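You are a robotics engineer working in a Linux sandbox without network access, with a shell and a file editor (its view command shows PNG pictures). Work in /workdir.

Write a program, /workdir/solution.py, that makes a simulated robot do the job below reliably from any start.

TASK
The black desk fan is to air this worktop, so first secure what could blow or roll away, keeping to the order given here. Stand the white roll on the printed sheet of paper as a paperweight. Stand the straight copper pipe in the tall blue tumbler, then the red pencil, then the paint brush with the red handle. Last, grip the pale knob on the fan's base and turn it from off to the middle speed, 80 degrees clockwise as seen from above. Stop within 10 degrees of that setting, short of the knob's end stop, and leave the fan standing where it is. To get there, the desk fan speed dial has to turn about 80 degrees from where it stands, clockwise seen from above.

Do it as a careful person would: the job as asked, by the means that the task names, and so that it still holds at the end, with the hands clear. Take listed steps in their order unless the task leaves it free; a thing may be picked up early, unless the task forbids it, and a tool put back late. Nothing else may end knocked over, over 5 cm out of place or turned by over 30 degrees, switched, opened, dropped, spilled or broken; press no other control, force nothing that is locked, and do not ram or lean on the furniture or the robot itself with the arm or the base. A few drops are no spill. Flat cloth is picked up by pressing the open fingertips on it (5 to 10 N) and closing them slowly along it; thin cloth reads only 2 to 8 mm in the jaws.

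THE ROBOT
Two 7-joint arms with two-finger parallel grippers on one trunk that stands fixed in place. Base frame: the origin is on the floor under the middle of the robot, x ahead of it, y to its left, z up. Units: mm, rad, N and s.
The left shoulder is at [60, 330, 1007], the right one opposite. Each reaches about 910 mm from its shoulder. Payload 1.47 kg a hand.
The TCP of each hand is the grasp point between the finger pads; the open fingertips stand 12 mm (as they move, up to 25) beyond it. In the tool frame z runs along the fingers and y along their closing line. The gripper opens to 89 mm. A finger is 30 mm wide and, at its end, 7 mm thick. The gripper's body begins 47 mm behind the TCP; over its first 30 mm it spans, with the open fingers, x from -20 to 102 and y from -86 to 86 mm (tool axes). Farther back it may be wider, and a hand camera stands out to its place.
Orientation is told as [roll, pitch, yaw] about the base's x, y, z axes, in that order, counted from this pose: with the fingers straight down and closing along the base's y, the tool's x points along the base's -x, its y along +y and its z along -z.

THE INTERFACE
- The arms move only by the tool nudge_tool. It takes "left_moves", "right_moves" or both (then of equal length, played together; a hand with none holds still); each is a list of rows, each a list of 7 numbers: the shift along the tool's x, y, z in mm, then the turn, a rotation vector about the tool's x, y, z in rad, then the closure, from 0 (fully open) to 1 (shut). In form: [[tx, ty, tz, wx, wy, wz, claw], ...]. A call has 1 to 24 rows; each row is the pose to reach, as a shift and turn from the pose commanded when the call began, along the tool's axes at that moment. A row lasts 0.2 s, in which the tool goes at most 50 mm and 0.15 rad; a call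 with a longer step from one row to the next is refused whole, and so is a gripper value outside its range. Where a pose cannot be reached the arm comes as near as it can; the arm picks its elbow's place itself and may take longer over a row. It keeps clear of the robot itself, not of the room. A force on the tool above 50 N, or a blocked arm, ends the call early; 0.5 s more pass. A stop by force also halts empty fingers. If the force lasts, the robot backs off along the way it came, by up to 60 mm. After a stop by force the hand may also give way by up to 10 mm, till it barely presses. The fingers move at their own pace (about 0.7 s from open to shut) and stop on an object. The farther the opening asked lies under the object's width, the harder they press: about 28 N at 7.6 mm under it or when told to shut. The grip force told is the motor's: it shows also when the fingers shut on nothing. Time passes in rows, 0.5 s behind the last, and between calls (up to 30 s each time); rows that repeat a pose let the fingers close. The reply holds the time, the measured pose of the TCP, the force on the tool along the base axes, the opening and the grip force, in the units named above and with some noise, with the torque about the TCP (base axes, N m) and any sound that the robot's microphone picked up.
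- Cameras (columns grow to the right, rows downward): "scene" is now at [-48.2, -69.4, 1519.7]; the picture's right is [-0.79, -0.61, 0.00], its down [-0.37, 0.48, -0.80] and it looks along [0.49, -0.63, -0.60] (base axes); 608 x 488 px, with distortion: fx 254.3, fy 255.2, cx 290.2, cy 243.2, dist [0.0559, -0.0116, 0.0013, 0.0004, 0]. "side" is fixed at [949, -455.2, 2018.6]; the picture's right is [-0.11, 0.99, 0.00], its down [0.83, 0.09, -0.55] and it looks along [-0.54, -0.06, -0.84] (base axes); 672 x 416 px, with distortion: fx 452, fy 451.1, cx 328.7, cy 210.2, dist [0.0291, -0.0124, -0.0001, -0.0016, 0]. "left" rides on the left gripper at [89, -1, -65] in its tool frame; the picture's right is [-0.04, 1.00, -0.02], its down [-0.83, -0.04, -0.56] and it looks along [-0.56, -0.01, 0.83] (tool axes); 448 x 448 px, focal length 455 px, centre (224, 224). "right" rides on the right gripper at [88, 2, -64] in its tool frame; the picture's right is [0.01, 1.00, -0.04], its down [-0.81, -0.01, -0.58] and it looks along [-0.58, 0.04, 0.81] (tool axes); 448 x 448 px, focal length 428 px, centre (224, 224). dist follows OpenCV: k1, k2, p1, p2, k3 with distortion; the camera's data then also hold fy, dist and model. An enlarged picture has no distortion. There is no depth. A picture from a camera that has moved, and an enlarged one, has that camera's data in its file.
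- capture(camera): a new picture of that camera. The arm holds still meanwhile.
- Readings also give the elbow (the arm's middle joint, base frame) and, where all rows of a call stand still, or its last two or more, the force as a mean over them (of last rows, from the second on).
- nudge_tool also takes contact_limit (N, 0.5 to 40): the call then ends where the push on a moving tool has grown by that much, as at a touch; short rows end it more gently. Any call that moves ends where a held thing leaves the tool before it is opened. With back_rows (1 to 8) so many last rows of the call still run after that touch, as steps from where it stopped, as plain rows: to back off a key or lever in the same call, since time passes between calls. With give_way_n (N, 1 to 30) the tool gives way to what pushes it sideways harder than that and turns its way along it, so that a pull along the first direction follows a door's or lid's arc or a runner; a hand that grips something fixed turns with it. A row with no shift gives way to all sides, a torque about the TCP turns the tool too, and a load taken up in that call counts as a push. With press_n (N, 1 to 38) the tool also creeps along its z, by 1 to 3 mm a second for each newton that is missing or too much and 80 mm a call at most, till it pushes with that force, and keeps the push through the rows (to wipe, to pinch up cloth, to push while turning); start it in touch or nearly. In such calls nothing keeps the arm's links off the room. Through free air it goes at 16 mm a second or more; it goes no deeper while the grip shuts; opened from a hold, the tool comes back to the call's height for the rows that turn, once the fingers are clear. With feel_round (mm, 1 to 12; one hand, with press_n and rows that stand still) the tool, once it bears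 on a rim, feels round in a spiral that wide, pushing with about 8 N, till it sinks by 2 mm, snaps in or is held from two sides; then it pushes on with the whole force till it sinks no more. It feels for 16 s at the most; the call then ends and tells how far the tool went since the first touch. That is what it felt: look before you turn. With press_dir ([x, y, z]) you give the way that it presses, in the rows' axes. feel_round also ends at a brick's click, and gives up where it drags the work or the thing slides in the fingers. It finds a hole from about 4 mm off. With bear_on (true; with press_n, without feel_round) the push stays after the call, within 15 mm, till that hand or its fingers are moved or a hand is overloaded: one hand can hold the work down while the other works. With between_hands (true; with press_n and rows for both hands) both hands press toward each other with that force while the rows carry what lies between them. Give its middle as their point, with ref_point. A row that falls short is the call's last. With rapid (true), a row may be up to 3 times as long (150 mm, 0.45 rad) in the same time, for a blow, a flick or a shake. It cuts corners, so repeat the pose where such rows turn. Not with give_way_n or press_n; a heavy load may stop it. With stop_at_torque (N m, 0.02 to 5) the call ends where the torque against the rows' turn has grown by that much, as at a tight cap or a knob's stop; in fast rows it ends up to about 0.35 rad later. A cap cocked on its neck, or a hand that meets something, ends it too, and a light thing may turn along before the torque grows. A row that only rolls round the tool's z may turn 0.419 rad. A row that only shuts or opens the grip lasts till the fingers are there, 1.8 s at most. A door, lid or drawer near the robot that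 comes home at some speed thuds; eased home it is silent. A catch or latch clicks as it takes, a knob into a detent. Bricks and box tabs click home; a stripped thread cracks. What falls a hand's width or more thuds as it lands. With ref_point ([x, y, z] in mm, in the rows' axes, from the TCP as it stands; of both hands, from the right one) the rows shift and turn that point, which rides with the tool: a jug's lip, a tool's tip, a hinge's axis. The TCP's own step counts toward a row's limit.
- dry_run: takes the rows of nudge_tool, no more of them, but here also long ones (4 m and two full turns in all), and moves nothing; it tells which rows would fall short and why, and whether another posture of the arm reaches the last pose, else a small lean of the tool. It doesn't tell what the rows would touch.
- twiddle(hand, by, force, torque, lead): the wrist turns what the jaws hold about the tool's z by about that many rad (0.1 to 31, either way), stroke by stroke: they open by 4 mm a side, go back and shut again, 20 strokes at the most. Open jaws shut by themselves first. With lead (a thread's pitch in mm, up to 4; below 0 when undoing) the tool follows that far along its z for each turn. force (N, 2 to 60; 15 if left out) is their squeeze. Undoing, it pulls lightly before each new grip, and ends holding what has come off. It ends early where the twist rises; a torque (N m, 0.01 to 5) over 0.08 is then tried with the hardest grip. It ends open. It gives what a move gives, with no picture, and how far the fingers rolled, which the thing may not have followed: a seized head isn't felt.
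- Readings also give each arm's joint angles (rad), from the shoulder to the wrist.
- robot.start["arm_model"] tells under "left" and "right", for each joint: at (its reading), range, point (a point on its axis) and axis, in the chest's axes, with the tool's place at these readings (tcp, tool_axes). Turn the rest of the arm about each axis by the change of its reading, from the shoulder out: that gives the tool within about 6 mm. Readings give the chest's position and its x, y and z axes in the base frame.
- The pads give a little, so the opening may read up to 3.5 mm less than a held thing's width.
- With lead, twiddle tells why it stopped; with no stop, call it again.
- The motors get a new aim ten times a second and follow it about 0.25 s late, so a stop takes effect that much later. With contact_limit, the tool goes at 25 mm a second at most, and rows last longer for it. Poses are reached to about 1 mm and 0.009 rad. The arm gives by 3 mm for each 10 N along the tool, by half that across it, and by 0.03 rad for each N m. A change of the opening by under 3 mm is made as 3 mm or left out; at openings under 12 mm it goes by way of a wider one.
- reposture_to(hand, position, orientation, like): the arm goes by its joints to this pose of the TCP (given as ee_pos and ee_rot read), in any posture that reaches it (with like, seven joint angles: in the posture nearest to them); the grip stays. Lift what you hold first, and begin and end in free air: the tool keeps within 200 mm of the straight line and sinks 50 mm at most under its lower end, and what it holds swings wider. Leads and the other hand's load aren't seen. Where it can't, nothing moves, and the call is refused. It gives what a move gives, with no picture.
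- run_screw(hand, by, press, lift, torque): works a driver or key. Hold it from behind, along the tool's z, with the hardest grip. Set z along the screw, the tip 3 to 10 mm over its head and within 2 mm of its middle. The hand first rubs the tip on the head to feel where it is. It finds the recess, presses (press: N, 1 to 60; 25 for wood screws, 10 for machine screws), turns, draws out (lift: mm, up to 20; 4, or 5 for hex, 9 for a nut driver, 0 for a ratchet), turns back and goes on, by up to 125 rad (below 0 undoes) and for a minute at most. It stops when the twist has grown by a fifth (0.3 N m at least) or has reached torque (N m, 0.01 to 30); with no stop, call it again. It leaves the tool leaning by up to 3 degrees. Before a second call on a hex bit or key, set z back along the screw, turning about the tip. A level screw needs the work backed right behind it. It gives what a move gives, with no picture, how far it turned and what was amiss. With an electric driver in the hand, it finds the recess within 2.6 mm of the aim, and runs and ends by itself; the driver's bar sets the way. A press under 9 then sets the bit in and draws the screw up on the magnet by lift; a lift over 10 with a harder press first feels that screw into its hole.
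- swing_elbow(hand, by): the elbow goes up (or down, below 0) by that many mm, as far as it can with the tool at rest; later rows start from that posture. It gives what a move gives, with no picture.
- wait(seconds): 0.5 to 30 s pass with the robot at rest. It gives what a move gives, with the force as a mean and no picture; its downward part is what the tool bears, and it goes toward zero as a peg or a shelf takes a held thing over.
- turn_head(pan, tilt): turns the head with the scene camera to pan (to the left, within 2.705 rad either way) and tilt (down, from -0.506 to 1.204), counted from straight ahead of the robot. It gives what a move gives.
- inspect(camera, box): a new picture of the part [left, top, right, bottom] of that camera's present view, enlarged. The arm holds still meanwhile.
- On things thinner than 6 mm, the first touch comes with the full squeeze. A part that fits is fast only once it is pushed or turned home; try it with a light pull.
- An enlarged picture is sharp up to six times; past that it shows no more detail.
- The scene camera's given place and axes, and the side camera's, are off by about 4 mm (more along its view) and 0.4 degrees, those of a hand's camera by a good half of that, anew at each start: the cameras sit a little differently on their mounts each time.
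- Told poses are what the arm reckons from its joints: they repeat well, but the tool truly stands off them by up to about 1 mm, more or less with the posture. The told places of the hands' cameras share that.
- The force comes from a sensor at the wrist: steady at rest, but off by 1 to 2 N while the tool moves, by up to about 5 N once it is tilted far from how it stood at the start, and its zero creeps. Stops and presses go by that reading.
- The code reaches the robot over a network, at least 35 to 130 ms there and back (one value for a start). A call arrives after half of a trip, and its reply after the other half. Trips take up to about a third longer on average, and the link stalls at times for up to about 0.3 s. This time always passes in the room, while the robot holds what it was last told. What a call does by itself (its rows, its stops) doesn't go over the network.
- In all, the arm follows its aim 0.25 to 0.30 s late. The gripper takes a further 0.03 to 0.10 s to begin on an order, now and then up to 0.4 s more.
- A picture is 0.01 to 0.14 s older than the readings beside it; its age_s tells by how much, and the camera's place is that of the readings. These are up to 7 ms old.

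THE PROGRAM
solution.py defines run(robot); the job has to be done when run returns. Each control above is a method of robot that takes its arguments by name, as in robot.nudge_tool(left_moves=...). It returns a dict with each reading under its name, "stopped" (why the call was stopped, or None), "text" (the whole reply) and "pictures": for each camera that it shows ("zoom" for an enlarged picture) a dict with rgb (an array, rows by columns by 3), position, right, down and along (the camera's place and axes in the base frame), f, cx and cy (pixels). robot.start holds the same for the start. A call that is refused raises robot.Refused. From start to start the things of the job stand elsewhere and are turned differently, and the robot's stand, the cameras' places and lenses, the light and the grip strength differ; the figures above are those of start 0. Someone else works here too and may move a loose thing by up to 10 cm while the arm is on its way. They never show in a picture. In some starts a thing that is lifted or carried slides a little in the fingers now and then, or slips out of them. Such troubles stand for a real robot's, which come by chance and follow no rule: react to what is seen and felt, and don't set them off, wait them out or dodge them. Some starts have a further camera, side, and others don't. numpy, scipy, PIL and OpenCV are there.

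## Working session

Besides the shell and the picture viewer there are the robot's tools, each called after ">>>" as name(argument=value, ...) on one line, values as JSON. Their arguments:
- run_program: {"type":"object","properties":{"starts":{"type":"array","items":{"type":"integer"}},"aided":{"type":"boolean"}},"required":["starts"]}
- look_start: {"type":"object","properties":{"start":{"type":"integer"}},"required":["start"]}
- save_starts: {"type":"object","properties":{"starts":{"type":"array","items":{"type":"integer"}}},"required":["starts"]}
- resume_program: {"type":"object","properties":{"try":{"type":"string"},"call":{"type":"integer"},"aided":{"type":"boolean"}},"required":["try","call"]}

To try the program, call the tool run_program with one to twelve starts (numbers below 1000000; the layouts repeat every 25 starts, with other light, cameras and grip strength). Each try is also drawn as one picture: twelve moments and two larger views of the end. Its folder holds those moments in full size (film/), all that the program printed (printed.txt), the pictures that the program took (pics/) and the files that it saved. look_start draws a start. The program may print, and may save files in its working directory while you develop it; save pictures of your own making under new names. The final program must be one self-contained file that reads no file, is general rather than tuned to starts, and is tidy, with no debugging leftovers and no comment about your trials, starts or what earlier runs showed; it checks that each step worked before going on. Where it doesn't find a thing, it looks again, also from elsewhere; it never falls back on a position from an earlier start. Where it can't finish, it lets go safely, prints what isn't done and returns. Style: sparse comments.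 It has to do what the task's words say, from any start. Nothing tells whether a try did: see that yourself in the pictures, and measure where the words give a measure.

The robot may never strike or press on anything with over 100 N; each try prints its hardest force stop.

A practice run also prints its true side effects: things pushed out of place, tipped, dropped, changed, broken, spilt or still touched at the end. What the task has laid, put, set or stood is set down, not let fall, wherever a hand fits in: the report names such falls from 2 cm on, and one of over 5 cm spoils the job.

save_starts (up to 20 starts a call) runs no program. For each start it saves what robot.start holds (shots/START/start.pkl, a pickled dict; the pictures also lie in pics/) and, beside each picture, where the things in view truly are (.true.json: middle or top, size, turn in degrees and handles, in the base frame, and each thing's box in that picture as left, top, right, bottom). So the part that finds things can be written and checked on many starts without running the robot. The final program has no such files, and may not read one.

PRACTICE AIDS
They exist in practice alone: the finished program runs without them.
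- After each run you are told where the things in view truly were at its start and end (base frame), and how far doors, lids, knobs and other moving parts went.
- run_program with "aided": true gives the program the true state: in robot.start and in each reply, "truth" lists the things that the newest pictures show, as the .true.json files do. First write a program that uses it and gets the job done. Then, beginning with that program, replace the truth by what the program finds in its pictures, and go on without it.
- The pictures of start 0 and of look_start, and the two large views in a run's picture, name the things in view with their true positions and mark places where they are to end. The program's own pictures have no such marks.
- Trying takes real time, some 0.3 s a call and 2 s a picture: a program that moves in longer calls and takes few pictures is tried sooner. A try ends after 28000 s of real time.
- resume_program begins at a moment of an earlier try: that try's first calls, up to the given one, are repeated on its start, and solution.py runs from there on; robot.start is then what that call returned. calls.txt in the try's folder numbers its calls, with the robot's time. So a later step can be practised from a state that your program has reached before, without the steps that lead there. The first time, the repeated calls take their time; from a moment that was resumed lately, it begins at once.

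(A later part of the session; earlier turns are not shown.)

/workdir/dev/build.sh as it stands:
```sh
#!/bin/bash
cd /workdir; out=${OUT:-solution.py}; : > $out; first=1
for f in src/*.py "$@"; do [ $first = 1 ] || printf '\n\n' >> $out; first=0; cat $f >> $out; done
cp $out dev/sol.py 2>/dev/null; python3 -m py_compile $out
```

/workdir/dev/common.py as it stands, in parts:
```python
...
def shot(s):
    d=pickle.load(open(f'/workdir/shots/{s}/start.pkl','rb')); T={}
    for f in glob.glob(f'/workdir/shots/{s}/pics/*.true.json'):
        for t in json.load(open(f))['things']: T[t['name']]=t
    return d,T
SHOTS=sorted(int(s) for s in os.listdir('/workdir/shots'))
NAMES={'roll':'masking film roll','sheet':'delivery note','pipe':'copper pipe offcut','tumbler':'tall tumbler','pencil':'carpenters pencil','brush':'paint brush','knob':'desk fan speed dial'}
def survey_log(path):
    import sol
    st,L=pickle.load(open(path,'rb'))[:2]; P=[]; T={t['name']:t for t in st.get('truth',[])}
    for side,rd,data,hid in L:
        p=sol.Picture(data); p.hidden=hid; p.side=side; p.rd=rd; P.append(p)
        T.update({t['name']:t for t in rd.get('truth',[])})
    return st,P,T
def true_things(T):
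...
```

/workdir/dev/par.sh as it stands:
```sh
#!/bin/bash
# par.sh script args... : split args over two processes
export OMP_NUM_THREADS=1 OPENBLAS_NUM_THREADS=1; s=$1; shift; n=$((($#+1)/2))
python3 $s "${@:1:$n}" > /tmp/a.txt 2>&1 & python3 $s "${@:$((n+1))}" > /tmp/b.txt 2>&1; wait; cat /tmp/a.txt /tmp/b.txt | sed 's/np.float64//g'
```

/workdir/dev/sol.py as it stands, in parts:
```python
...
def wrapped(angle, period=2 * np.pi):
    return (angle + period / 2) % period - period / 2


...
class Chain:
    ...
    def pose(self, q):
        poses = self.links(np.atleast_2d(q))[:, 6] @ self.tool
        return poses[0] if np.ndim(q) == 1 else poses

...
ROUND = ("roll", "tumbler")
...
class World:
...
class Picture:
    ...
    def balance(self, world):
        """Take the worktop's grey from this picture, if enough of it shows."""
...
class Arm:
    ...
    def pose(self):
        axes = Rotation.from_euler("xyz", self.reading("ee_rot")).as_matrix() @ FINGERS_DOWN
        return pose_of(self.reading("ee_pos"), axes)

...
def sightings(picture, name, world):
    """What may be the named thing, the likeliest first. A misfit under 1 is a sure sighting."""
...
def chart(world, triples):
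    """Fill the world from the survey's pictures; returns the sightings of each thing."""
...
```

View /workdir/start0/pics/000_scene.png

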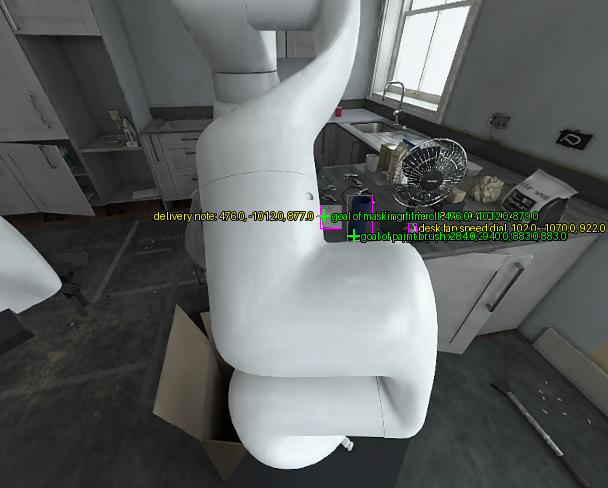

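```bash
cd /workdir && ls runs/010_start101 runs/010_start101/* | head -70; cat runs/010_start101/printed.txt | head -70; python3 - <<'E'
import sys; sys.path.insert(0,'dev')
from common import *
d,T=shot(0)
for n,t in T.items(): print(n,{k:v for k,v in t.items() if k not in('own_corners','name')})
E
```

```text
runs/010_start101/calls.txt
runs/010_start101/film.png
runs/010_start101/log.pkl
runs/010_start101/printed.txt
runs/010_start101/solution.py

runs/010_start101:
calls.txt
film
film.png
log.pkl
pics
printed.txt
solution.py

runs/010_start101/film:
00_0s.png
01_10s.png
02_28s.png
03_52s.png
04_64s.png
05_83s.png
06_95s.png
07_115s.png
08_131s.png
09_146s.png
10_175s.png
11_200s.png

runs/010_start101/pics:
000_left.json
000_left.png
000_right.json
000_right.png
000_scene.json
000_scene.png
000_side.json
000_side.png
008_left.json
008_left.png
010_left.json
010_left.png
012_left.json
012_left.png
015_left.json
015_left.png
017_left.json
017_left.png
019_left.json
019_left.png
021_left.json
021_left.png
024_left.json
024_left.png
026_left.json
026_left.png
030_right.json
030_right.png
032_right.json
032_right.png
034_right.json
034_right.png
037_right.json
037_right.png
039_right.json
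039_right.png
044_left.json
044_left.png
048_left.json
048_left.png
level 927.5 {'centre': [563.0, 253.0, 1027.0], 'yaw': -137.0, 'tilt': 0, 'foot_top_z': [933.0, 1120.0]}
roll left tilt 39.99999999999999 0.5566703992264193 up 0.6477635360845566 False {'centre': [593.0, 777.0, 983.0], 'yaw': 106.0, 'tilt': 0, 'foot_top_z': [933.0, 1033.0]}
  glance {'centre': [593.0, 777.0, 983.0], 'yaw': 106.0, 'tilt': 0, 'foot_top_z': [933.0, 1033.0]}
   closed [ 591.8  775.2 1011.1] F [-0.3 -0.7  2.2] gap 73.6 24.4 t 70.1 
   {'centre': [591.0, 778.0, 983.0], 'yaw': 107.0, 'tilt': 0, 'foot_top_z': [933.0, 1033.0]}
   lifted [ 578.6  718.5 1103.3] F [-0.1 -0.2 -1.3] gap 73.6 24.8 t 72.6 
   {'centre': [578.0, 722.0, 1076.0], 'yaw': 107.0, 'tilt': 1, 'foot_top_z': [1025.0, 1126.0]}
   carried [ 770.2  488.3 1095.2] F [-0.3  0.3 -0.5] gap 73.6 24.8 t 74.3 
   {'centre': [772.0, 490.0, 1067.0], 'yaw': 60.0, 'tilt': 0, 'foot_top_z': [1017.0, 1117.0]} {'centre': [563.0, 253.0, 1027.0], 'yaw': -137.0, 'tilt': 0, 'foot_top_z': [933.0, 1120.0]} {'centre': [783.0, 496.0, 934.0]}
   down [ 781.6  495.4 1011.1] F [-0.2  0.4  0.7] gap 73.6 25.1 t 79.2 t: 79.2
   {'centre': [783.0, 497.0, 983.0], 'yaw': 61.0, 'tilt': 0, 'foot_top_z': [933.0, 1033.0]}
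   heard None
  after {'centre': [783.0, 497.0, 983.0], 'yaw': 60.0, 'tilt': 0, 'foot_top_z': [933.0, 1033.0]} {'centre': [563.0, 253.0, 1027.0], 'yaw': -137.0, 'tilt': 0, 'foot_top_z': [933.0, 1120.0]}
pipe left tilt 15.000000000000018 -0.25881904510252074 up 4.941044127626743 False {'centre': [311.0, 577.0, 941.0], 'yaw': -156.0, 'tilt': 0, 'foot_top_z': [933.0, 948.0]}
  glance {'centre': [311.0, 577.0, 941.0], 'yaw': -156.0, 'tilt': 0, 'foot_top_z': [933.0, 948.0]}
   above [264.7 557.5 966.1] F [ 0.  -0.1 -0.1] gap 40.0 0.0 t 97.3 
   touch [264.6 556.2 960.8] F [-0.3 -0.2  0.3] gap 40.0 0.8 t 99.5 t: 99.5
   err 0.8429302288764897
   raised [264.8 556.4 963. ] F [-0.3 -0.3 -0.1] gap 40.0 0.0 t 100.3 
   closed [264.8 556.4 962.9] F [-0.4 -0.2 -0.1] gap 12.3 25.2 t 102.4 
   {'centre': [312.0, 577.0, 941.0], 'yaw': -156.0, 'tilt': 0, 'foot_top_z': [933.0, 948.0]}
   lifted [ 243.4  547.2 1073. ] F [-0.5 -0.2 -0.4] gap 12.3 24.7 t 104.9 
   {'centre': [291.0, 568.0, 1050.0], 'yaw': -156.0, 'tilt': 1, 'foot_top_z': [1042.0, 1058.0]}
   carried [ 547.1  266.2 1257.4] F [-0.9 -0.1  0.8] gap 12.3 25.1 t 109.4 
   {'centre': [563.0, 252.0, 1205.0], 'yaw': -162.0, 'tilt': 90, 'foot_top_z': [1142.0, 1267.0]} {'centre': [563.0, 253.0, 1027.0], 'yaw': -137.0, 'tilt': 0, 'foot_top_z': [933.0, 1120.0]} {'centre': [784.0, 497.0, 934.0]}
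   down [ 546.4  267.7 1137.8] F [-1.1 -0.2  0.5] gap 12.3 24.9 t 114.9 
   {'centre': [562.0, 254.0, 1085.0], 'yaw': -87.0, 'tilt': 90, 'foot_top_z': [1022.0, 1147.0]}
   heard thud
  after {'centre': [562.0, 253.0, 1000.0], 'yaw': 173.0, 'tilt': 90, 'foot_top_z': [937.0, 1062.0]} {'centre': [563.0, 253.0, 1027.0], 'yaw': -137.0, 'tilt': 0, 'foot_top_z': [933.0, 1120.0]}
pencil left tilt 15.000000000000018 0.25881904510252074 down 4.561644588987749 False {'centre': [450.0, 435.0, 937.0], 'yaw': 83.0, 'tilt': 0, 'foot_top_z': [933.0, 940.0]}
  glance {'centre': [450.0, 435.0, 937.0], 'yaw': 83.0, 'tilt': 0, 'foot_top_z': [933.0, 940.0]}
   above [443.6 385.5 966. ] F [-0.3 -0.2 -0.5] gap 38.9 0.0 t 135.3 
   touch [444.5 385.3 961.3] F [ 0.2 -0.3  0.4] gap 38.9 0.0 t 137.4 t: 137.4
   err 1.237305634892753
   raised [443.4 384.5 962.8] F [-0.1 -0.1  0.1] gap 38.9 0.1 t 138.2 
   closed [443.4 384.6 963. ] F [-0.2 -0.1  0.4] gap 13.7 25.1 t 139.8 
   {'centre': [449.0, 436.0, 937.0], 'yaw': 83.0, 'tilt': 0, 'foot_top_z': [933.0, 941.0]}
   lifted [ 440.8  362.  1073.6] F [ 0.  -0.2 -0.2] gap 13.7 24.9 t 142.4 
   {'centre': [447.0, 413.0, 1047.0], 'yaw': 83.0, 'tilt': 0, 'foot_top_z': [1044.0, 1051.0]}
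   carried [ 551.5  273.9 1260.5] F [-0.6 -0.5  1.4] gap 13.7 24.9 t 145.9 
   {'centre': [564.0, 252.0, 1209.0], 'yaw': 14.0, 'tilt': 90, 'foot_top_z': [1143.0, 1274.0]} {'centre': [563.0, 253.0, 1027.0], 'yaw': -137.0, 'tilt': 0, 'foot_top_z': [933.0, 1120.0]} {'centre': [784.0, 497.0, 934.0]}
   down [ 550.3  275.1 1179.1] F [-0.9 -0.2  2.4] gap 13.7 25.3 t 150.4 t: 150.4
   {'centre': [563.0, 253.0, 1127.0], 'yaw': 6.0, 'tilt': 90, 'foot_top_z': [1062.0, 1193.0]}
   heard thud
  after {'centre': [559.0, 249.0, 999.0], 'yaw': 102.0, 'tilt': 74, 'foot_top_z': [936.0, 1063.0]} {'centre': [563.0, 253.0, 1027.0], 'yaw': -137.0, 'tilt': 0, 'foot_top_z': [933.0, 1120.0]}
brush left tilt 15.000000000000018 0.25881904510252074 up 2.9347261885133444 False {'centre': [609.0, 646.0, 942.0], 'yaw': -136.0, 'tilt': 0, 'foot_top_z': [933.0, 951.0]}
  glance {'centre': [609.0, 646.0, 942.0], 'yaw': -136.0, 'tilt': 0, 'foot_top_z': [933.0, 951.0]}
   above [576.  613.7 962.6] F [ 0.2 -0.3  0. ] gap 78.7 0.0 t 171.6 
   touch [576.4 614.9 954.1] F [-0.1  0.   0.8] gap 78.7 0.3 t 174.5 t: 174.5
   err 1.8903603940586367
   raised [576.1 612.8 960.3] F [-0.2 -0.1 -0.4] gap 78.7 0.1 t 175.3 
   closed [576.  613.6 960.6] F [ 0.1 -0.2 -0.3] gap 53.2 24.0 t 176.9 
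   {'centre': [609.0, 647.0, 942.0], 'yaw': -136.0, 'tilt': 0, 'foot_top_z': [933.0, 951.0]}
   lifted [ 559.7  597.8 1070.9] F [-0.2 -0.3 -0.9] gap 53.2 24.8 t 179.5 
   {'centre': [593.0, 631.0, 1052.0], 'yaw': -136.0, 'tilt': 0, 'foot_top_z': [1043.0, 1061.0]}
   carried [ 555.   267.9 1304.4] F [-0.8  0.   0.5] gap 53.2 25.6 t 183.6 
   {'centre': [564.0, 253.0, 1256.0], 'yaw': -61.0, 'tilt': 90, 'foot_top_z': [1142.0, 1370.0]} {'centre': [563.0, 253.0, 1027.0], 'yaw': -137.0, 'tilt': 0, 'foot_top_z': [933.0, 1120.0]} {'centre': [784.0, 497.0, 934.0]}
   down [ 554.6  268.1 1145.9] F [-0.9 -0.1  0.5] gap 52.9 24.8 t 190.7 
   {'centre': [563.0, 254.0, 1097.0], 'yaw': -80.0, 'tilt': 90, 'foot_top_z': [983.0, 1212.0]}
   heard None
  after {'centre': [565.0, 247.0, 1051.0], 'yaw': -74.0, 'tilt': 80, 'foot_top_z': [936.0, 1166.0]} {'centre': [562.0, 249.0, 1027.0], 'yaw': -133.0, 'tilt': 0, 'foot_top_z': [933.0, 1120.0]}
masking film roll {'centre': [611.0, -704.0, 925.0], 'size': [72.0, 72.0, 97.0], 'yaw': 55.0, 'tilt': 0, 'foot_top_z': [876.0, 973.0]}
delivery note {'centre': [476.0, -1012.0, 877.0], 'corners': [[464.0, -1137.0, 877.0], [590.0, -1065.0, 876.0], [488.0, -888.0, 876.0], [363.0, -959.0, 876.0]], 'top_z': 877.0, 'lies_open': 1.0}
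copper pipe offcut {'centre': [508.0, -554.0, 883.0], 'size': [117.0, 12.0, 14.0], 'yaw': 60.0, 'tilt': 0, 'foot_top_z': [876.0, 890.0]}
tall tumbler {'centre': [284.0, -940.0, 964.0], 'size': [72.0, 70.0, 176.0], 'yaw': -14.0, 'tilt': 0, 'foot_top_z': [876.0, 1052.0]}
carpenters pencil {'centre': [385.0, -666.0, 880.0], 'size': [123.0, 13.0, 7.0], 'yaw': 172.0, 'tilt': 0, 'foot_top_z': [876.0, 883.0]}
paint brush {'centre': [629.0, -831.0, 884.0], 'size': [215.0, 50.0, 16.0], 'yaw': -39.0, 'tilt': 0, 'foot_top_z': [876.0, 893.0], 'handles': [[581.0, -791.0, 884.0]]}
desk fan speed dial {'centre': [102.0, -1070.0, 922.0], 'handles': [[102.0, -1070.0, 921.0]], 'moves': 'turns', 'axis': [0.0, 0.0, -1.0], 'pivot': [102.0, -1070.0, 911.0], 'now': 0.0, 'shut_open': [0.0, 120.0]}
```

View /workdir/runs/010_start101/film.png

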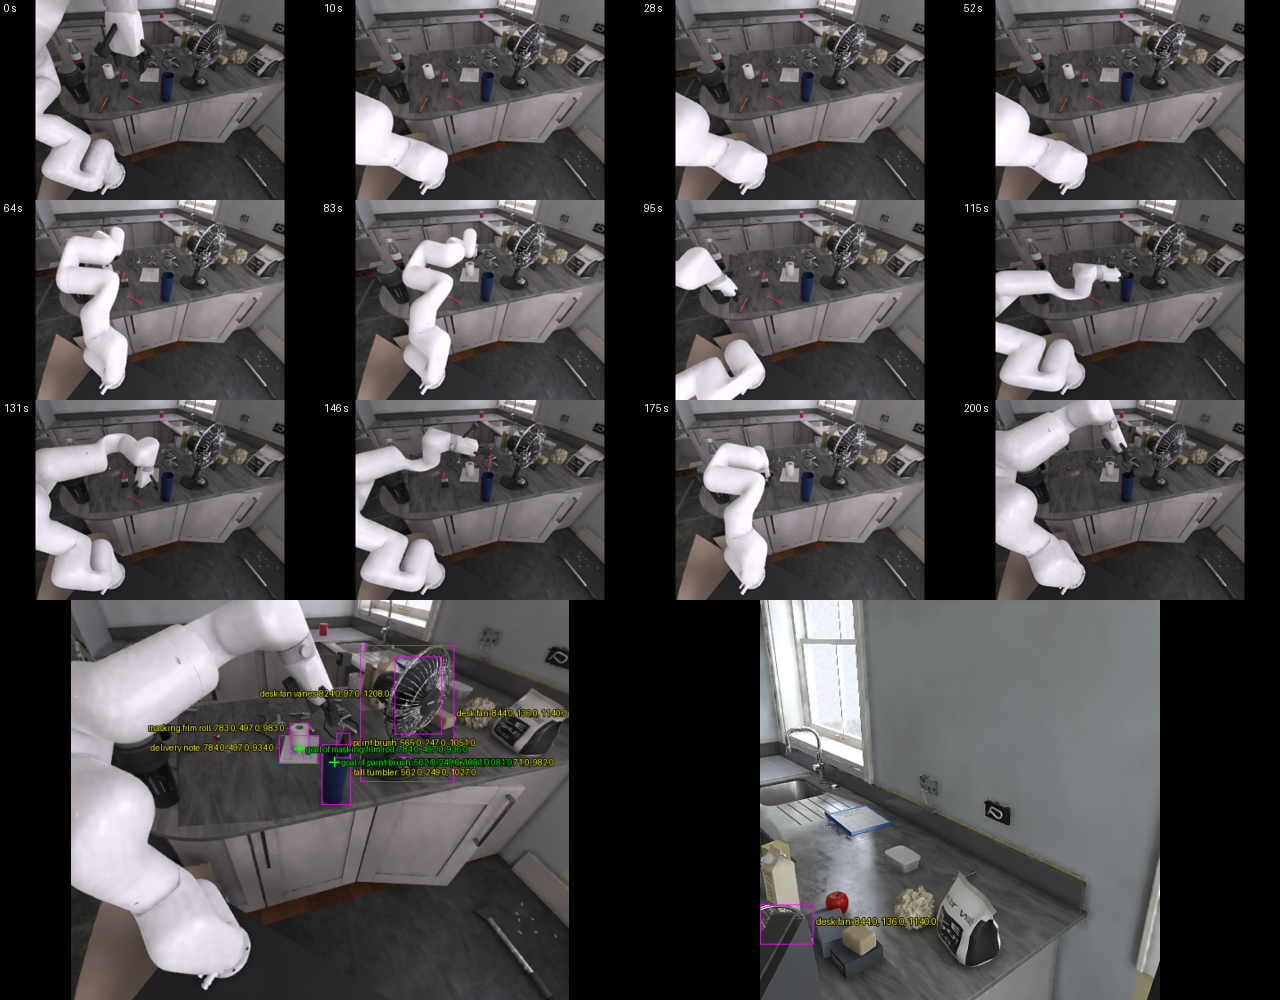

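```bash
cd /workdir && cat > dev/t11.py <<'E'
# close-look accuracy on logs
from common import *
from sol import *
import sol
for s in sys.argv[1:]:
    st,P,T=survey_log(f'/workdir/runs/{s}/log.pkl')
    w=World(); seen=chart(w,[P[k:k+3] for k in range(0,12,3)])
    TT={t['name']:t for t in st.get('truth',[])}
    for p in P[:12]: TT.update({t['name']:t for t in p.rd.get('truth',[])})
    z,th=true_things(TT); print(s,'level',w.level-z, {n:round(f[0].misfit,1) if f else None for n,f in seen.items()}); w.level=z
    for p in P[12:]:
        TT.update({t['name']:t for t in p.rd.get('truth',[])}); z_,th=true_things(TT)
        tag=p.rd['tag'].split()
        if tag[0] not in('look','glance') or tag[1]=='knob': continue
        n=tag[1]; p.grey=np.full(3,85,np.float32); ok=p.balance(w)
        f=sightings(p,n,w); b=th[n]
        if not f: print('  ',tag,'none'); continue
        a=f[0].thing; d=(a.foot-b.foot)@b.pose[:3,:3]
        print('  ',*tag,'' if ok else 'NOBAL',[round(float(x.misfit),1) for x in f[:3]],np.round(d[:2],1),round(np.degrees(wrapped(a.yaw-b.yaw,2*np.pi if n=='brush' else np.pi))) if n not in ROUND else '',np.round(a.size-b.size))
E
dev/build.sh && dev/par.sh dev/t11.py $(cd runs; ls -d 010_*)
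```

```text
010_start101 level -5.5 {'roll': (0.3), 'sheet': (0.5), 'tumbler': (0.3), 'pipe': (0.3), 'pencil': (0.6), 'brush': (0.8)}
   look tumbler  [0.3] [-1.9  0.2]  [-1.  1. -0.]
   look sheet  [0.5, 5.3, 5.4] [0.8 0.4] 0 [4. 3. 0.]
   look roll  [0.3, 5.9, 8.1] [-0.7 -0.2]  [0. 0. 2.]
   glance roll  [0.4, 2.8] [-1.6 -0.4]  [1. 1. 3.]
   look pipe  [0.4, 4.9] [-1.5  2.2] 0 [ 2.  4. -1.]
   glance pipe  [1.2] [2.2 0.3] 0 [-4.  3. -1.]
   look pencil  [0.6] [-7.6  1. ] 0 [7. 3. 0.]
   glance pencil  [1.0, 2.7] [-6. -1.] 0 [14.  2.  0.]
   look brush  [0.4] [3.1 0.4] 0 [ 4. -2.  0.]
   glance brush  [3.7] [-5.6 -1.6] 0 [-92.  -1.   0.]
010_start102 level 2.5 {'roll': (0.4), 'sheet': (0.7), 'tumbler': (0.5), 'pipe': (0.7), 'pencil': (0.8), 'brush': (0.9)}
   look tumbler  [0.4] [0.3 0.1]  [-0.  2. -0.]
   look sheet  [0.7, 5.2, 5.4] [ 4.1 -2.6] 0 [6. 5. 0.]
   look roll  [0.5, 4.5, 4.7] [-3.4 -0.1]  [2. 2. 2.]
   glance roll  [0.5, 6.5] [-3.6 -0.1]  [2. 2. 2.]
   look pipe  [0.6, 6.4] [ 2.5 -2.2] 0 [ 5.  4. -1.]
   glance pipe  [0.7] [-1.3 -2.2] 0 [ 7.  3. -1.]
   look pencil  [0.8, 4.3] [-6.2 -2. ] 0 [9. 3. 0.]
   glance pencil  [1.4] [-9.3 -3.7] 0 [0. 2. 0.]
   look brush  [0.8] [-3.8  2.2] 0 [12. -0. -1.]
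   glance brush  [0.6] [1.7 2.1] 1 [ 7. -7. -1.]
010_start103 level -7.5 {'roll': (0.1), 'sheet': (0.2), 'tumbler': (0.2), 'pipe': (0.3), 'pencil': (1.2), 'brush': (0.6)}
   look tumbler  [0.5] [5.3 8.5]  [ 0.  2. -7.]
   look sheet  [0.2, 5.4, 5.5] [-1.9 -0.9] 0 [-0.  1.  0.]
   look roll  [0.1, 5.7, 7.5] [-1.2 -0.3]  [ 1.  1. -0.]
   glance roll  [0.1, 4.5, 6.7] [-0.5 -0. ]  [ 0.  0. -0.]
   look pipe  [0.2, 5.6] [-1.1  1.8] 0 [0. 3. 0.]
   glance pipe  [0.2] [-2.7 -0. ] 0 [2. 2. 0.]
   look pencil  [0.3] [-7.1  0.5] 0 [5. 3. 0.]
   glance pencil  [0.2] [-6.7 -0.1] 0 [7. 2. 0.]
   look brush  [0.4] [ 2.2 -1.1] 0 [-2. -3.  1.]
   glance brush  [3.0] [-3.8 -0.2] 1 [-55.  -3.   1.]
010_start105 level 2.5 {'roll': (0.2), 'sheet': (0.3), 'tumbler': (0.2), 'pipe': (0.2), 'pencil': (0.7), 'brush': (0.9)}
   look tumbler  [0.3] [-1.1  0.9]  [0. 2. 0.]
   look sheet  [0.2, 6.7] [-0.8  2. ] 0 [3. 2. 0.]
   look roll  [0.1, 6.0] [1.8 0.9]  [0. 0. 2.]
   glance roll  [0.1, 5.8] [1.8 1.7]  [1. 1. 1.]
   look pipe  [0.1, 4.3] [-0.5  0.8] 0 [2. 3. 0.]
   glance pipe  [3.3, 5.7, 6.6] [-20.8   0.5] 0 [-40.   2.   0.]
010_start106 level 5.5 {'roll': (0.1), 'sheet': (0.3), 'tumbler': (0.3), 'pipe': (0.3), 'pencil': (0.6), 'brush': (0.5)}
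   look tumbler  [0.2] [0.5 0.8]  [-1.  1.  0.]
   look sheet  [0.3, 5.1, 5.4] [-0.   0.3] 0 [2. 1. 0.]
   look roll  [0.1, 9.2] [-0.   0.1]  [-1. -1. -1.]
   glance roll  [0.0, 6.7, 6.8] [-0.  -0.9]  [-1. -1. -0.]
   look pipe  [0.3, 5.5] [-0.2  0.4] 0 [ 1.  4. -1.]
   glance pipe  [0.4, 5.2] [-5.4  0.4] 0 [ 3.  3. -1.]
   look pencil  [0.4, 5.4] [-8.5 -1. ] 0 [4. 3. 0.]
   glance pencil  [0.6] [-8.7 -1.1] -1 [8. 2. 0.]
   look pencil  [3.3, 3.8, 4.1] [ 171.  -155.1] -27 [-50.  14.   0.]
   glance pencil  [0.6] [-7.7 -0.8] 0 [8. 2. 0.]
   look brush  [0.3] [ 1.2 -0.3] 0 [ 4. -2.  0.]
   glance brush  [0.2] [ 3.8 -1.1] 0 [-10.  -4.   0.]
010_start108 level 0.5 {'roll': (0.2), 'sheet': (0.2), 'tumbler': (0.2), 'pipe': (0.2), 'pencil': (1.0), 'brush': (0.5)}
   look tumbler  [0.1] [0.5 1.5]  [-1.  1. -2.]
   look sheet  [0.1, 5.3, 5.3] [-1.2 -1.9] 0 [1. 0. 0.]
   look roll  [0.1, 5.1, 9.6] [1.4 2.8]  [-1. -1. -1.]
   glance roll  [0.1, 4.3, 5.1] [1.  2.1]  [-1. -1. -1.]
   look pipe  [0.2] [ 0.1 -3.3] 0 [1. 3. 0.]
   glance pipe  [2.0, 5.8, 5.9] [-11.8  -1.7] 0 [-19.   2.   0.]
   look pencil  [0.5] [-8.4  1.6] 0 [4. 4. 0.]
   look pencil  [0.6] [-8.4  1.6] 0 [4. 4. 0.]
   look pencil  [0.6] [-8.4  1.7] 0 [4. 4. 0.]
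   look brush  [0.3] [ 1.3 -0.5] 0 [-2. -4.  0.]
   glance brush  [3.8] [-6.2 -0.5] -1 [-88.  -3.   0.]
010_start110 level 4.5 {'roll': (0.3), 'sheet': (0.5), 'tumbler': (0.3), 'pipe': (0.4), 'pencil': (1.5), 'brush': (0.7)}
   look tumbler  [0.4] [-2.5 -1.8]  [-0.  2. -2.]
   look sheet  [0.5, 7.3] [0.4 0.6] 0 [1. 1. 0.]
   look roll  [0.1, 7.4] [-0.8 -0.4]  [ 0.  0. -1.]
   glance roll  [0.1, 10.0] [-0.4 -0.4]  [ 0.  0. -0.]
   look pipe  [0.4, 5.4, 6.4] [ 1.1 -0.3] -1 [ 1.  3. -1.]
   glance pipe  [0.8, 7.0] [ 0.8 -0.3] 0 [ 9.  2. -1.]
   look pencil  [0.6] [-8.7 -0.5] 0 [4. 2. 0.]
   ['glance', 'pencil'] none
   look brush  [0.4] [3.2 0.5] 0 [ 1. -3. -1.]
   glance brush  [5.3] [  1.4 -16.9] 93 [-147.  -19.   -1.]
010_start111 level -3.5 {'roll': (0.3), 'sheet': (0.4), 'tumbler': (0.3), 'pipe': (0.6), 'pencil': (0.7), 'brush': (0.2)}
   look tumbler  [0.2] [0.6 0.1]  [ 0.  2. -1.]
   look sheet  [0.3, 5.4, 5.8] [-0.8  3.8] 0 [2. 2. 0.]
   look roll  [0.2, 9.1] [-1.2  2.2]  [ 0.  0. -0.]
   glance roll  [0.1, 6.8] [-2.2  2.2]  [1. 1. 1.]
   look pipe  [0.3] [ 3.4 -0.8] 0 [ 3.  4. -1.]
   glance pipe  [0.7, 6.7] [ 3.2 -2.1] 0 [11.  3. -1.]
   look pencil  [0.5] [-5.7  1. ] 0 [5. 3. 0.]
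   glance pencil  [0.7, 2.5] [-5.8 -2.7] 0 [11.  2.  0.]
   look brush  [0.2] [1.2 4.4] 0 [ 1. -2.  0.]
   glance brush  [5.3] [-12.3   1.8] 3 [-141.   -2.    0.]
010_start112 level 8.5 {'roll': (0.4), 'sheet': (0.3), 'tumbler': (0.5), 'pipe': (0.2), 'pencil': (0.4), 'brush': (0.3)}
   look tumbler  [0.5] [-1.1 -3.5]  [-1.  1. -1.]
   look sheet  [0.3, 5.6, 5.8] [-0.2 -1.3] 0 [-0. -1.  0.]
   look roll  [0.4, 5.8] [-0.7  1. ]  [-1. -1. -0.]
   glance roll  [0.4, 10.8] [-0.1  1.7]  [-1. -1. -1.]
   look pipe  [0.3] [ 0.4 -1.4] 0 [0. 3. 0.]
   glance pipe  [0.3] [-3.1 -0.9] 0 [0. 2. 0.]
   look pencil  [0.2] [-7.4 -0.4] 0 [4. 2. 0.]
   glance pencil  [0.0] [-5.3  2. ] 0 [8. 1. 0.]
   look brush  [0.5] [0.2 1.6] 0 [ 3. -2.  1.]
   glance brush  [0.5] [1.4 1.3] 0 [-0. -3.  1.]
   look brush  [0.4] [0.9 0.5] 0 [ 3. -2.  1.]
   glance brush  [2.5] [0.1 0.8] 0 [-36.  -4.   1.]
010_start114 level 5.5 {'roll': (0.3), 'sheet': (0.3), 'tumbler': (0.3), 'pipe': (0.5), 'pencil': (0.5), 'brush': (0.2)}
   look tumbler  [0.3] [4.9 4. ]  [-0.  1. -2.]
   look sheet  [0.3, 4.8, 5.4] [-0.9 -3.5] 0 [1. 1. 0.]
   look roll  [0.2, 7.1, 9.5] [-2.6 -1. ]  [-1. -1. -1.]
   glance roll  [0.2, 6.8, 7.8] [-2.3 -1.4]  [-1. -1. -1.]
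   look pipe  [0.3] [-1.1 -1.8] 1 [ 1.  3. -1.]
   glance pipe  [2.7, 5.2, 6.4] [-16.6  -1.7] 0 [-36.   3.  -1.]
   look pencil  [0.6] [-7.   1.8] 0 [6. 4. 0.]
   glance pencil  [0.5] [-8.  -1.5] 0 [6. 2. 0.]
   look brush  [0.3] [ 4.4 -0.9] 0 [ 4. -2.  0.]
   glance brush  [5.5] [-12.2  -4.7] 7 [-148.   -3.    0.]
010_start116 level 3.5 {'roll': (0.1), 'sheet': (0.4), 'tumbler': (0.3), 'pipe': (0.5), 'pencil': (3.3), 'brush': (0.6)}
   look tumbler  [0.3] [-0.3 -1.6]  [-0.  2. -0.]
   look sheet  [0.4, 5.3, 5.7] [-1.3 -0.7] 0 [-2. -1.  0.]
   look roll  [0.1, 7.0, 9.2] [0.5 0. ]  [-1. -1. -2.]
   glance roll  [0.1, 3.1] [1.5 1.7]  [-1. -1. -2.]
   look pipe  [0.4] [-2.3 -0.9] 0 [ 0.  3. -1.]
   glance pipe  [0.7] [-7.2 -1. ] 0 [ 8.  2. -1.]
   ['look', 'pencil'] none
   ['glance', 'pencil'] none
   look brush  [0.4] [2.8 0.4] 0 [ 2. -2. -1.]
   glance brush  [1.5] [2.1 1.3] 0 [-27.  -9.  -1.]
010_start120 level 5.5 {'roll': (0.5), 'sheet': (0.6), 'tumbler': (0.4), 'pipe': (0.5), 'pencil': (0.7), 'brush': (0.3)}
   look tumbler  [0.5] [-3.4  3.4]  [0. 2. 1.]
   look sheet  [0.6, 5.0, 5.2] [1.2 3.3] 0 [2. 0. 0.]
   look roll  [0.5, 6.8, 8.3] [-1.1 -2.9]  [-0. -0. -0.]
   glance roll  [0.5, 3.4, 6.8] [-0.5 -1.3]  [-1. -1. -0.]
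   look pipe  [0.5] [ 0.7 -1.5] 0 [ 1.  3. -1.]
   glance pipe  [1.2] [ 1.4 -0.6] 0 [15.  2. -1.]
   look pencil  [0.6] [-10.8  -1.4] 0 [5. 3. 0.]
   glance pencil  [1.9] [ 3.8 -1.6] 0 [-26.   2.   0.]
   look brush  [0.6] [-1.9  0.9] 0 [ 4. -1. -1.]
   glance brush  [0.8] [3.7 0.3] -1 [ -8. -13.  -1.]
```

```bash
cd /workdir && cat > dev/show.py <<'E'
# show.py OUT cols cell run:tagprefix[:k] ...
from common import *
from PIL import Image, ImageDraw
out,cols,cell=sys.argv[1],int(sys.argv[2]),int(sys.argv[3]); ims=[]
for a in sys.argv[4:]:
    run,tag,*k=a.split(':'); st,P,T=survey_log(f'/workdir/runs/{run}/log.pkl')
    Q=[(i,p) for i,p in enumerate(P) if (str(i) in tag.split(',') if tag[0].isdigit() else p.rd['tag'].startswith(tag))]
    if k: Q=[Q[int(j)] for j in k[0].split(',')]
    for i,p in Q:
        im=Image.fromarray(p.rgb).resize((cell,cell),Image.LANCZOS); ImageDraw.Draw(im).text((3,3),f'{run} #{i} {p.rd["tag"]}',fill=(255,255,0)); ims.append(im)
W=Image.new('RGB',(cols*cell,-(-len(ims)//cols)*cell))
for i,im in enumerate(ims): W.paste(im,(i%cols*cell,i//cols*cell))
W.save(out)
E
python3 dev/show.py /tmp/m.png 3 448 "010_start116:look pencil" "010_start116:glance pencil" "010_start106:look pencil" "010_start110:glance pencil" "010_start103:look tumbler"
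```

```text
(no output)
```

View /tmp/m.png

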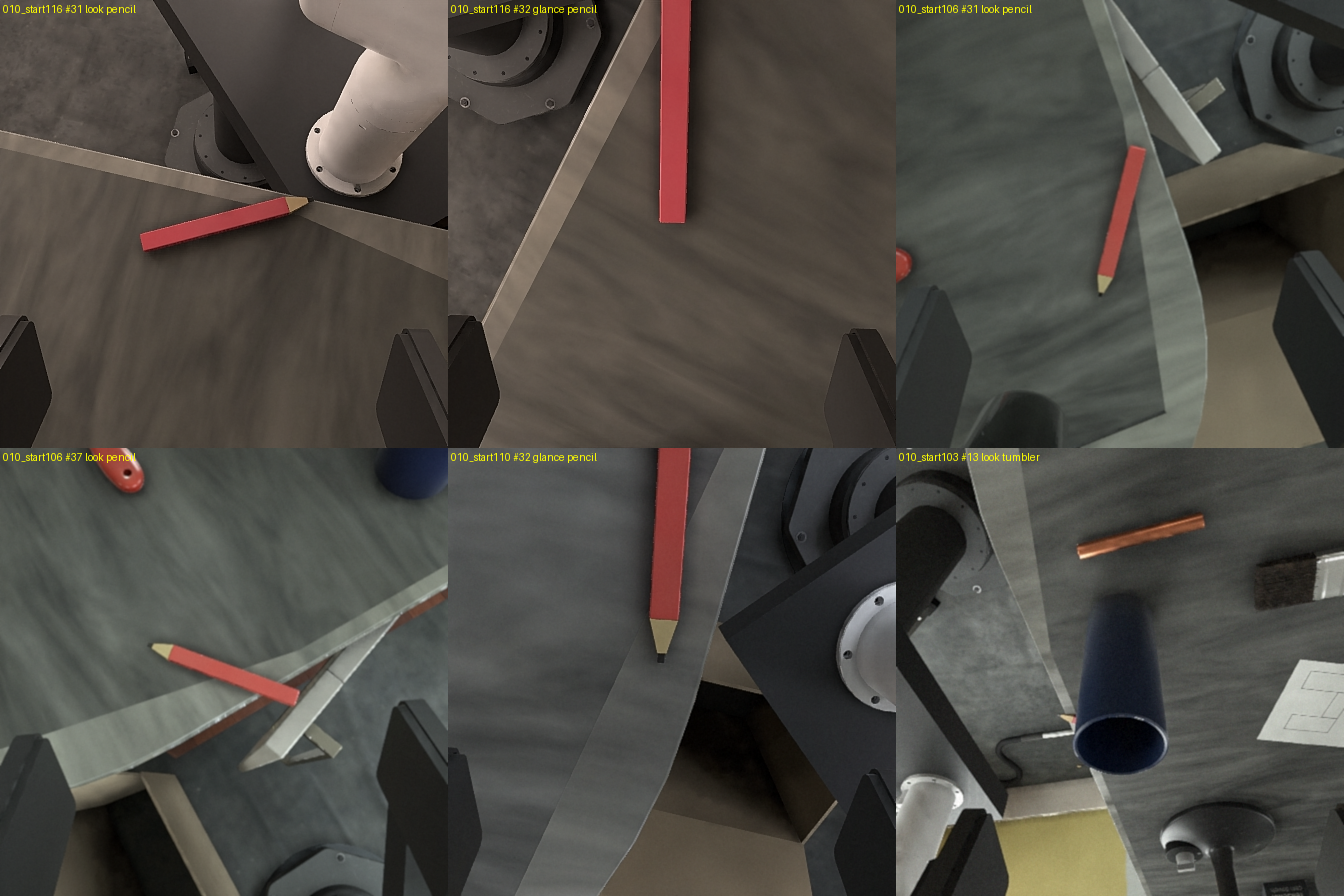

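```bash
cd /workdir && cat dev/moves.py && python3 dev/moves.py runs/010_* runs/009_start4 2>&1 | cut -c1-220 | head -60; python3 - <<'E'
import sys; sys.path.insert(0,'dev')
from common import *
print([(s,shot(s)[1].get(NAMES['knob'],{}).get('now')) for s in SHOTS])
E
```

```text
from common import *
from sol import *
# prints jumps of things (table) and in-hand shifts between successive pictures
for d in sys.argv[1:]:
    st,P,_=survey_log(d+'/log.pkl'); last={t['name']:(t,'start',None) for t in st['truth']}; out=[]
    for p in P:
        A=pose_of(p.rd[p.side+'_ee_pos'],Rotation.from_euler('xyz',p.rd[p.side+'_ee_rot']).as_matrix()@FINGERS_DOWN)
        for t in p.rd['truth']:
            k=[a for a,b in NAMES.items() if b==t['name']]
            if not k: continue
            k=k[0]; tag=p.rd['tag']
            if t['name'] in last:
                o,otag,B=last[t['name']]; dd=np.array(t['centre'])-o['centre']
                held=tag.endswith(k) and tag.split()[0] in('lifted','carried','down')
                if held:
                    e=apply(np.linalg.inv(A),t['centre'])-apply(np.linalg.inv(B),o['centre'])
                    if norm(e)>2.5: out.append(f"slide {tag} {e.round()}")
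                elif norm(dd[:2])>4 and not tag.startswith(('after','inside')) and (k not in RODS or t['foot_top_z'][1]-t['foot_top_z'][0]<30): out.append(f"{k} moved {dd[:2]} yaw {t.get('yaw',0)-o.get('yaw',0)} [{otag}..{tag}] d={norm(A[:3,3]-o['centre']):.0f}")
            last[t['name']]=(t,tag,A)
    print(d[-3:],*out,sep=' | ')
101 | slide carried brush [ 2.  1. -1.] | tumbler moved [-1. -4.] yaw 4.0 [carried brush..down brush] d=120
102
103 | pipe moved [-398.  135.] yaw -212.0 [carried brush..down brush] d=141 | tumbler moved [-326.  146.] yaw 75.0 [carried brush..down brush] d=114 | pencil moved [-408.  146.] yaw -48.0 [carried brush..down brush] d=13
105
106 | slide lifted pencil [ 27.   6. 107.] | slide carried pencil [-356. -109. -287.] | slide lifted pencil [0. 1. 4.] | slide down pencil [ 4. -1. 10.] | slide down brush [ 1. -0. -2.]
108 | slide carried brush [0. 1. 4.] | slide down brush [ 4. -1.  2.]
110 | slide down roll [-8.  1. 35.] | sheet moved [ 24. -67.] yaw 0 [carried roll..down roll] d=111 | slide down pipe [-3. -0.  1.] | slide carried pencil [-2. -0.  3.] | slide carried brush [ 4. -0. -0.]
111
112 | slide carried pipe [-3.  0.  3.] | slide lifted brush [-72.   0.  68.] | slide carried brush [ 164. -150.   98.] | tumbler moved [2. 8.] yaw 5.0 [carried brush..down brush] d=110
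114
116
120
rt4 | slide carried pipe [-3. -1.  0.] | slide carried pencil [-1. -0.  2.] | slide carried brush [-1.  4. -1.] | tumbler moved [-3. -5.] yaw -1.0 [carried brush..down brush] d=114
[(0, 0.0), (1, 0.0), (2, 0.0), (3, 0.0), (4, 0.0), (5, 0.0), (6, 0.0), (7, 0.0), (8, 0.0), (9, 0.0), (10, 0.0), (11, 0.0), (12, 0.0), (13, 0.0), (14, 0.0), (15, 0.0), (16, 0.0), (17, 0.0), (18, 0.0), (19, 0.0), (20, 0.0), (21, 0.0), (22, 0.0), (23, 0.0), (24, 0.0), (25, -0.0), (26, 0.0), (27, 0.0), (28, 0.0), (29, 0.0), (30, 0.0), (31, 0.0), (32, 0.0), (33, 0.0), (34, 0.0), (50, 0.0), (75, 0.0), (100, 0.0), (1001, 0.0), (5002, 0.0)]
```

```bash
cd /workdir && python3 dev/show.py /tmp/m.png 6 240 $(for s in 101 102 111 114; do echo "010_start$s:carried:1,2,3 010_start$s:down:1,2,3"; done)
```

```text
Traceback (most recent call last):
  File "/workdir/dev/show.py", line 8, in <module>
    if k: Q=[Q[int(j)] for j in k[0].split(',')]
             ~^^^^^^^^
IndexError: list index out of range
```

View /tmp/m.png

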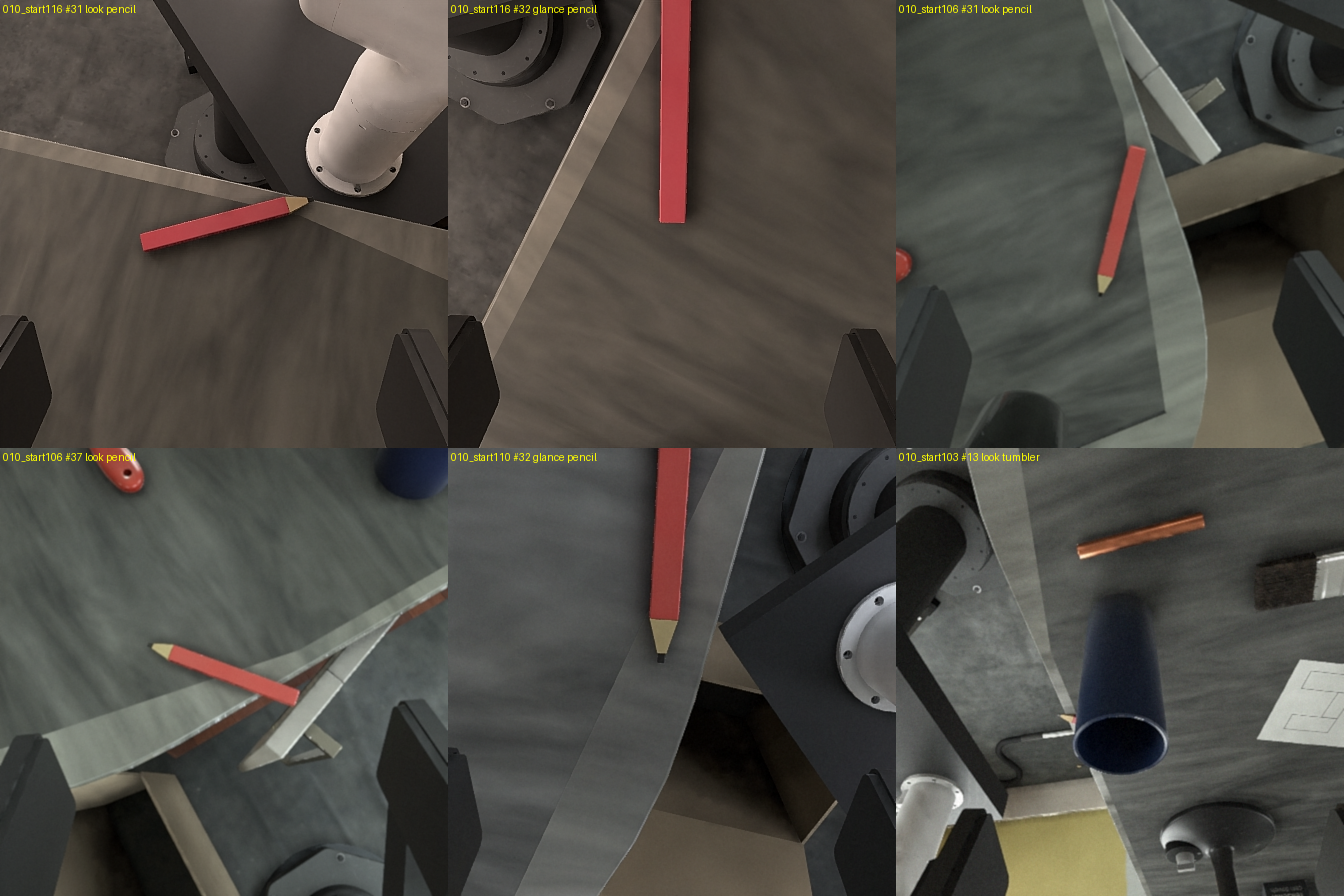

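```bash
cd /workdir && sed -i 's/if k: Q=\[Q\[int(j)\] for j in k\[0\].split(.,.)\]/if k: Q=[Q[int(j)] for j in k[0].split(",") if int(j)<len(Q)]/' dev/show.py && python3 dev/show.py /tmp/m.png 6 230 $(for s in 101 110 111 116; do echo "010_start$s:carried:1,2,3 010_start$s:down:1,2,3"; done) && python3 dev/show.py /tmp/m2.png 6 230 $(for s in 101 102 108 110 111 114 116 120; do echo "010_start$s:inside"; done); grep -A9 '^roll' runs/010_start110/printed.txt | cut -c1-200
```

```text
roll left tilt 20.00000000000001 -0.2418447626479752 up 0.30661156702637987 False {'centre': [507.0, 798.0, 992.0], 'yaw': -46.0, 'tilt': 0, 'foot_top_z': [943.0, 1041.0]}
  glance {'centre': [507.0, 798.0, 992.0], 'yaw': -46.0, 'tilt': 0, 'foot_top_z': [943.0, 1041.0]}
   closed [ 507.   796.7 1019.9] F [0.  0.5 0.4] gap 72.5 28.0 t 66.6 
   {'centre': [507.0, 797.0, 992.0], 'yaw': -46.0, 'tilt': 0, 'foot_top_z': [943.0, 1041.0]}
   lifted [ 506.1  765.6 1129.4] F [ 0.3  0.5 -0.6] gap 72.5 27.5 t 69.1 
   {'centre': [506.0, 766.0, 1101.0], 'yaw': -46.0, 'tilt': 0, 'foot_top_z': [1052.0, 1150.0]}
   carried [ 704.6  506.1 1108.5] F [ 0.2 -0.1 -0.7] gap 72.5 27.8 t 72.0 
   {'centre': [705.0, 506.0, 1081.0], 'yaw': -120.0, 'tilt': 0, 'foot_top_z': [1031.0, 1130.0]} {'centre': [440.0, 396.0, 1038.0], 'yaw': 162.0, 'tilt': 0, 'foot_top_z': [943.0, 1133.0]} {'centre': [7
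   down [ 713.8  514.  1054.5] F [-0.2 -0.4  1.6] gap 72.0 27.0 t 76.1 t: 76.1
   {'centre': [721.0, 516.0, 992.0], 'yaw': -121.0, 'tilt': 0, 'foot_top_z': [943.0, 1042.0]}
```

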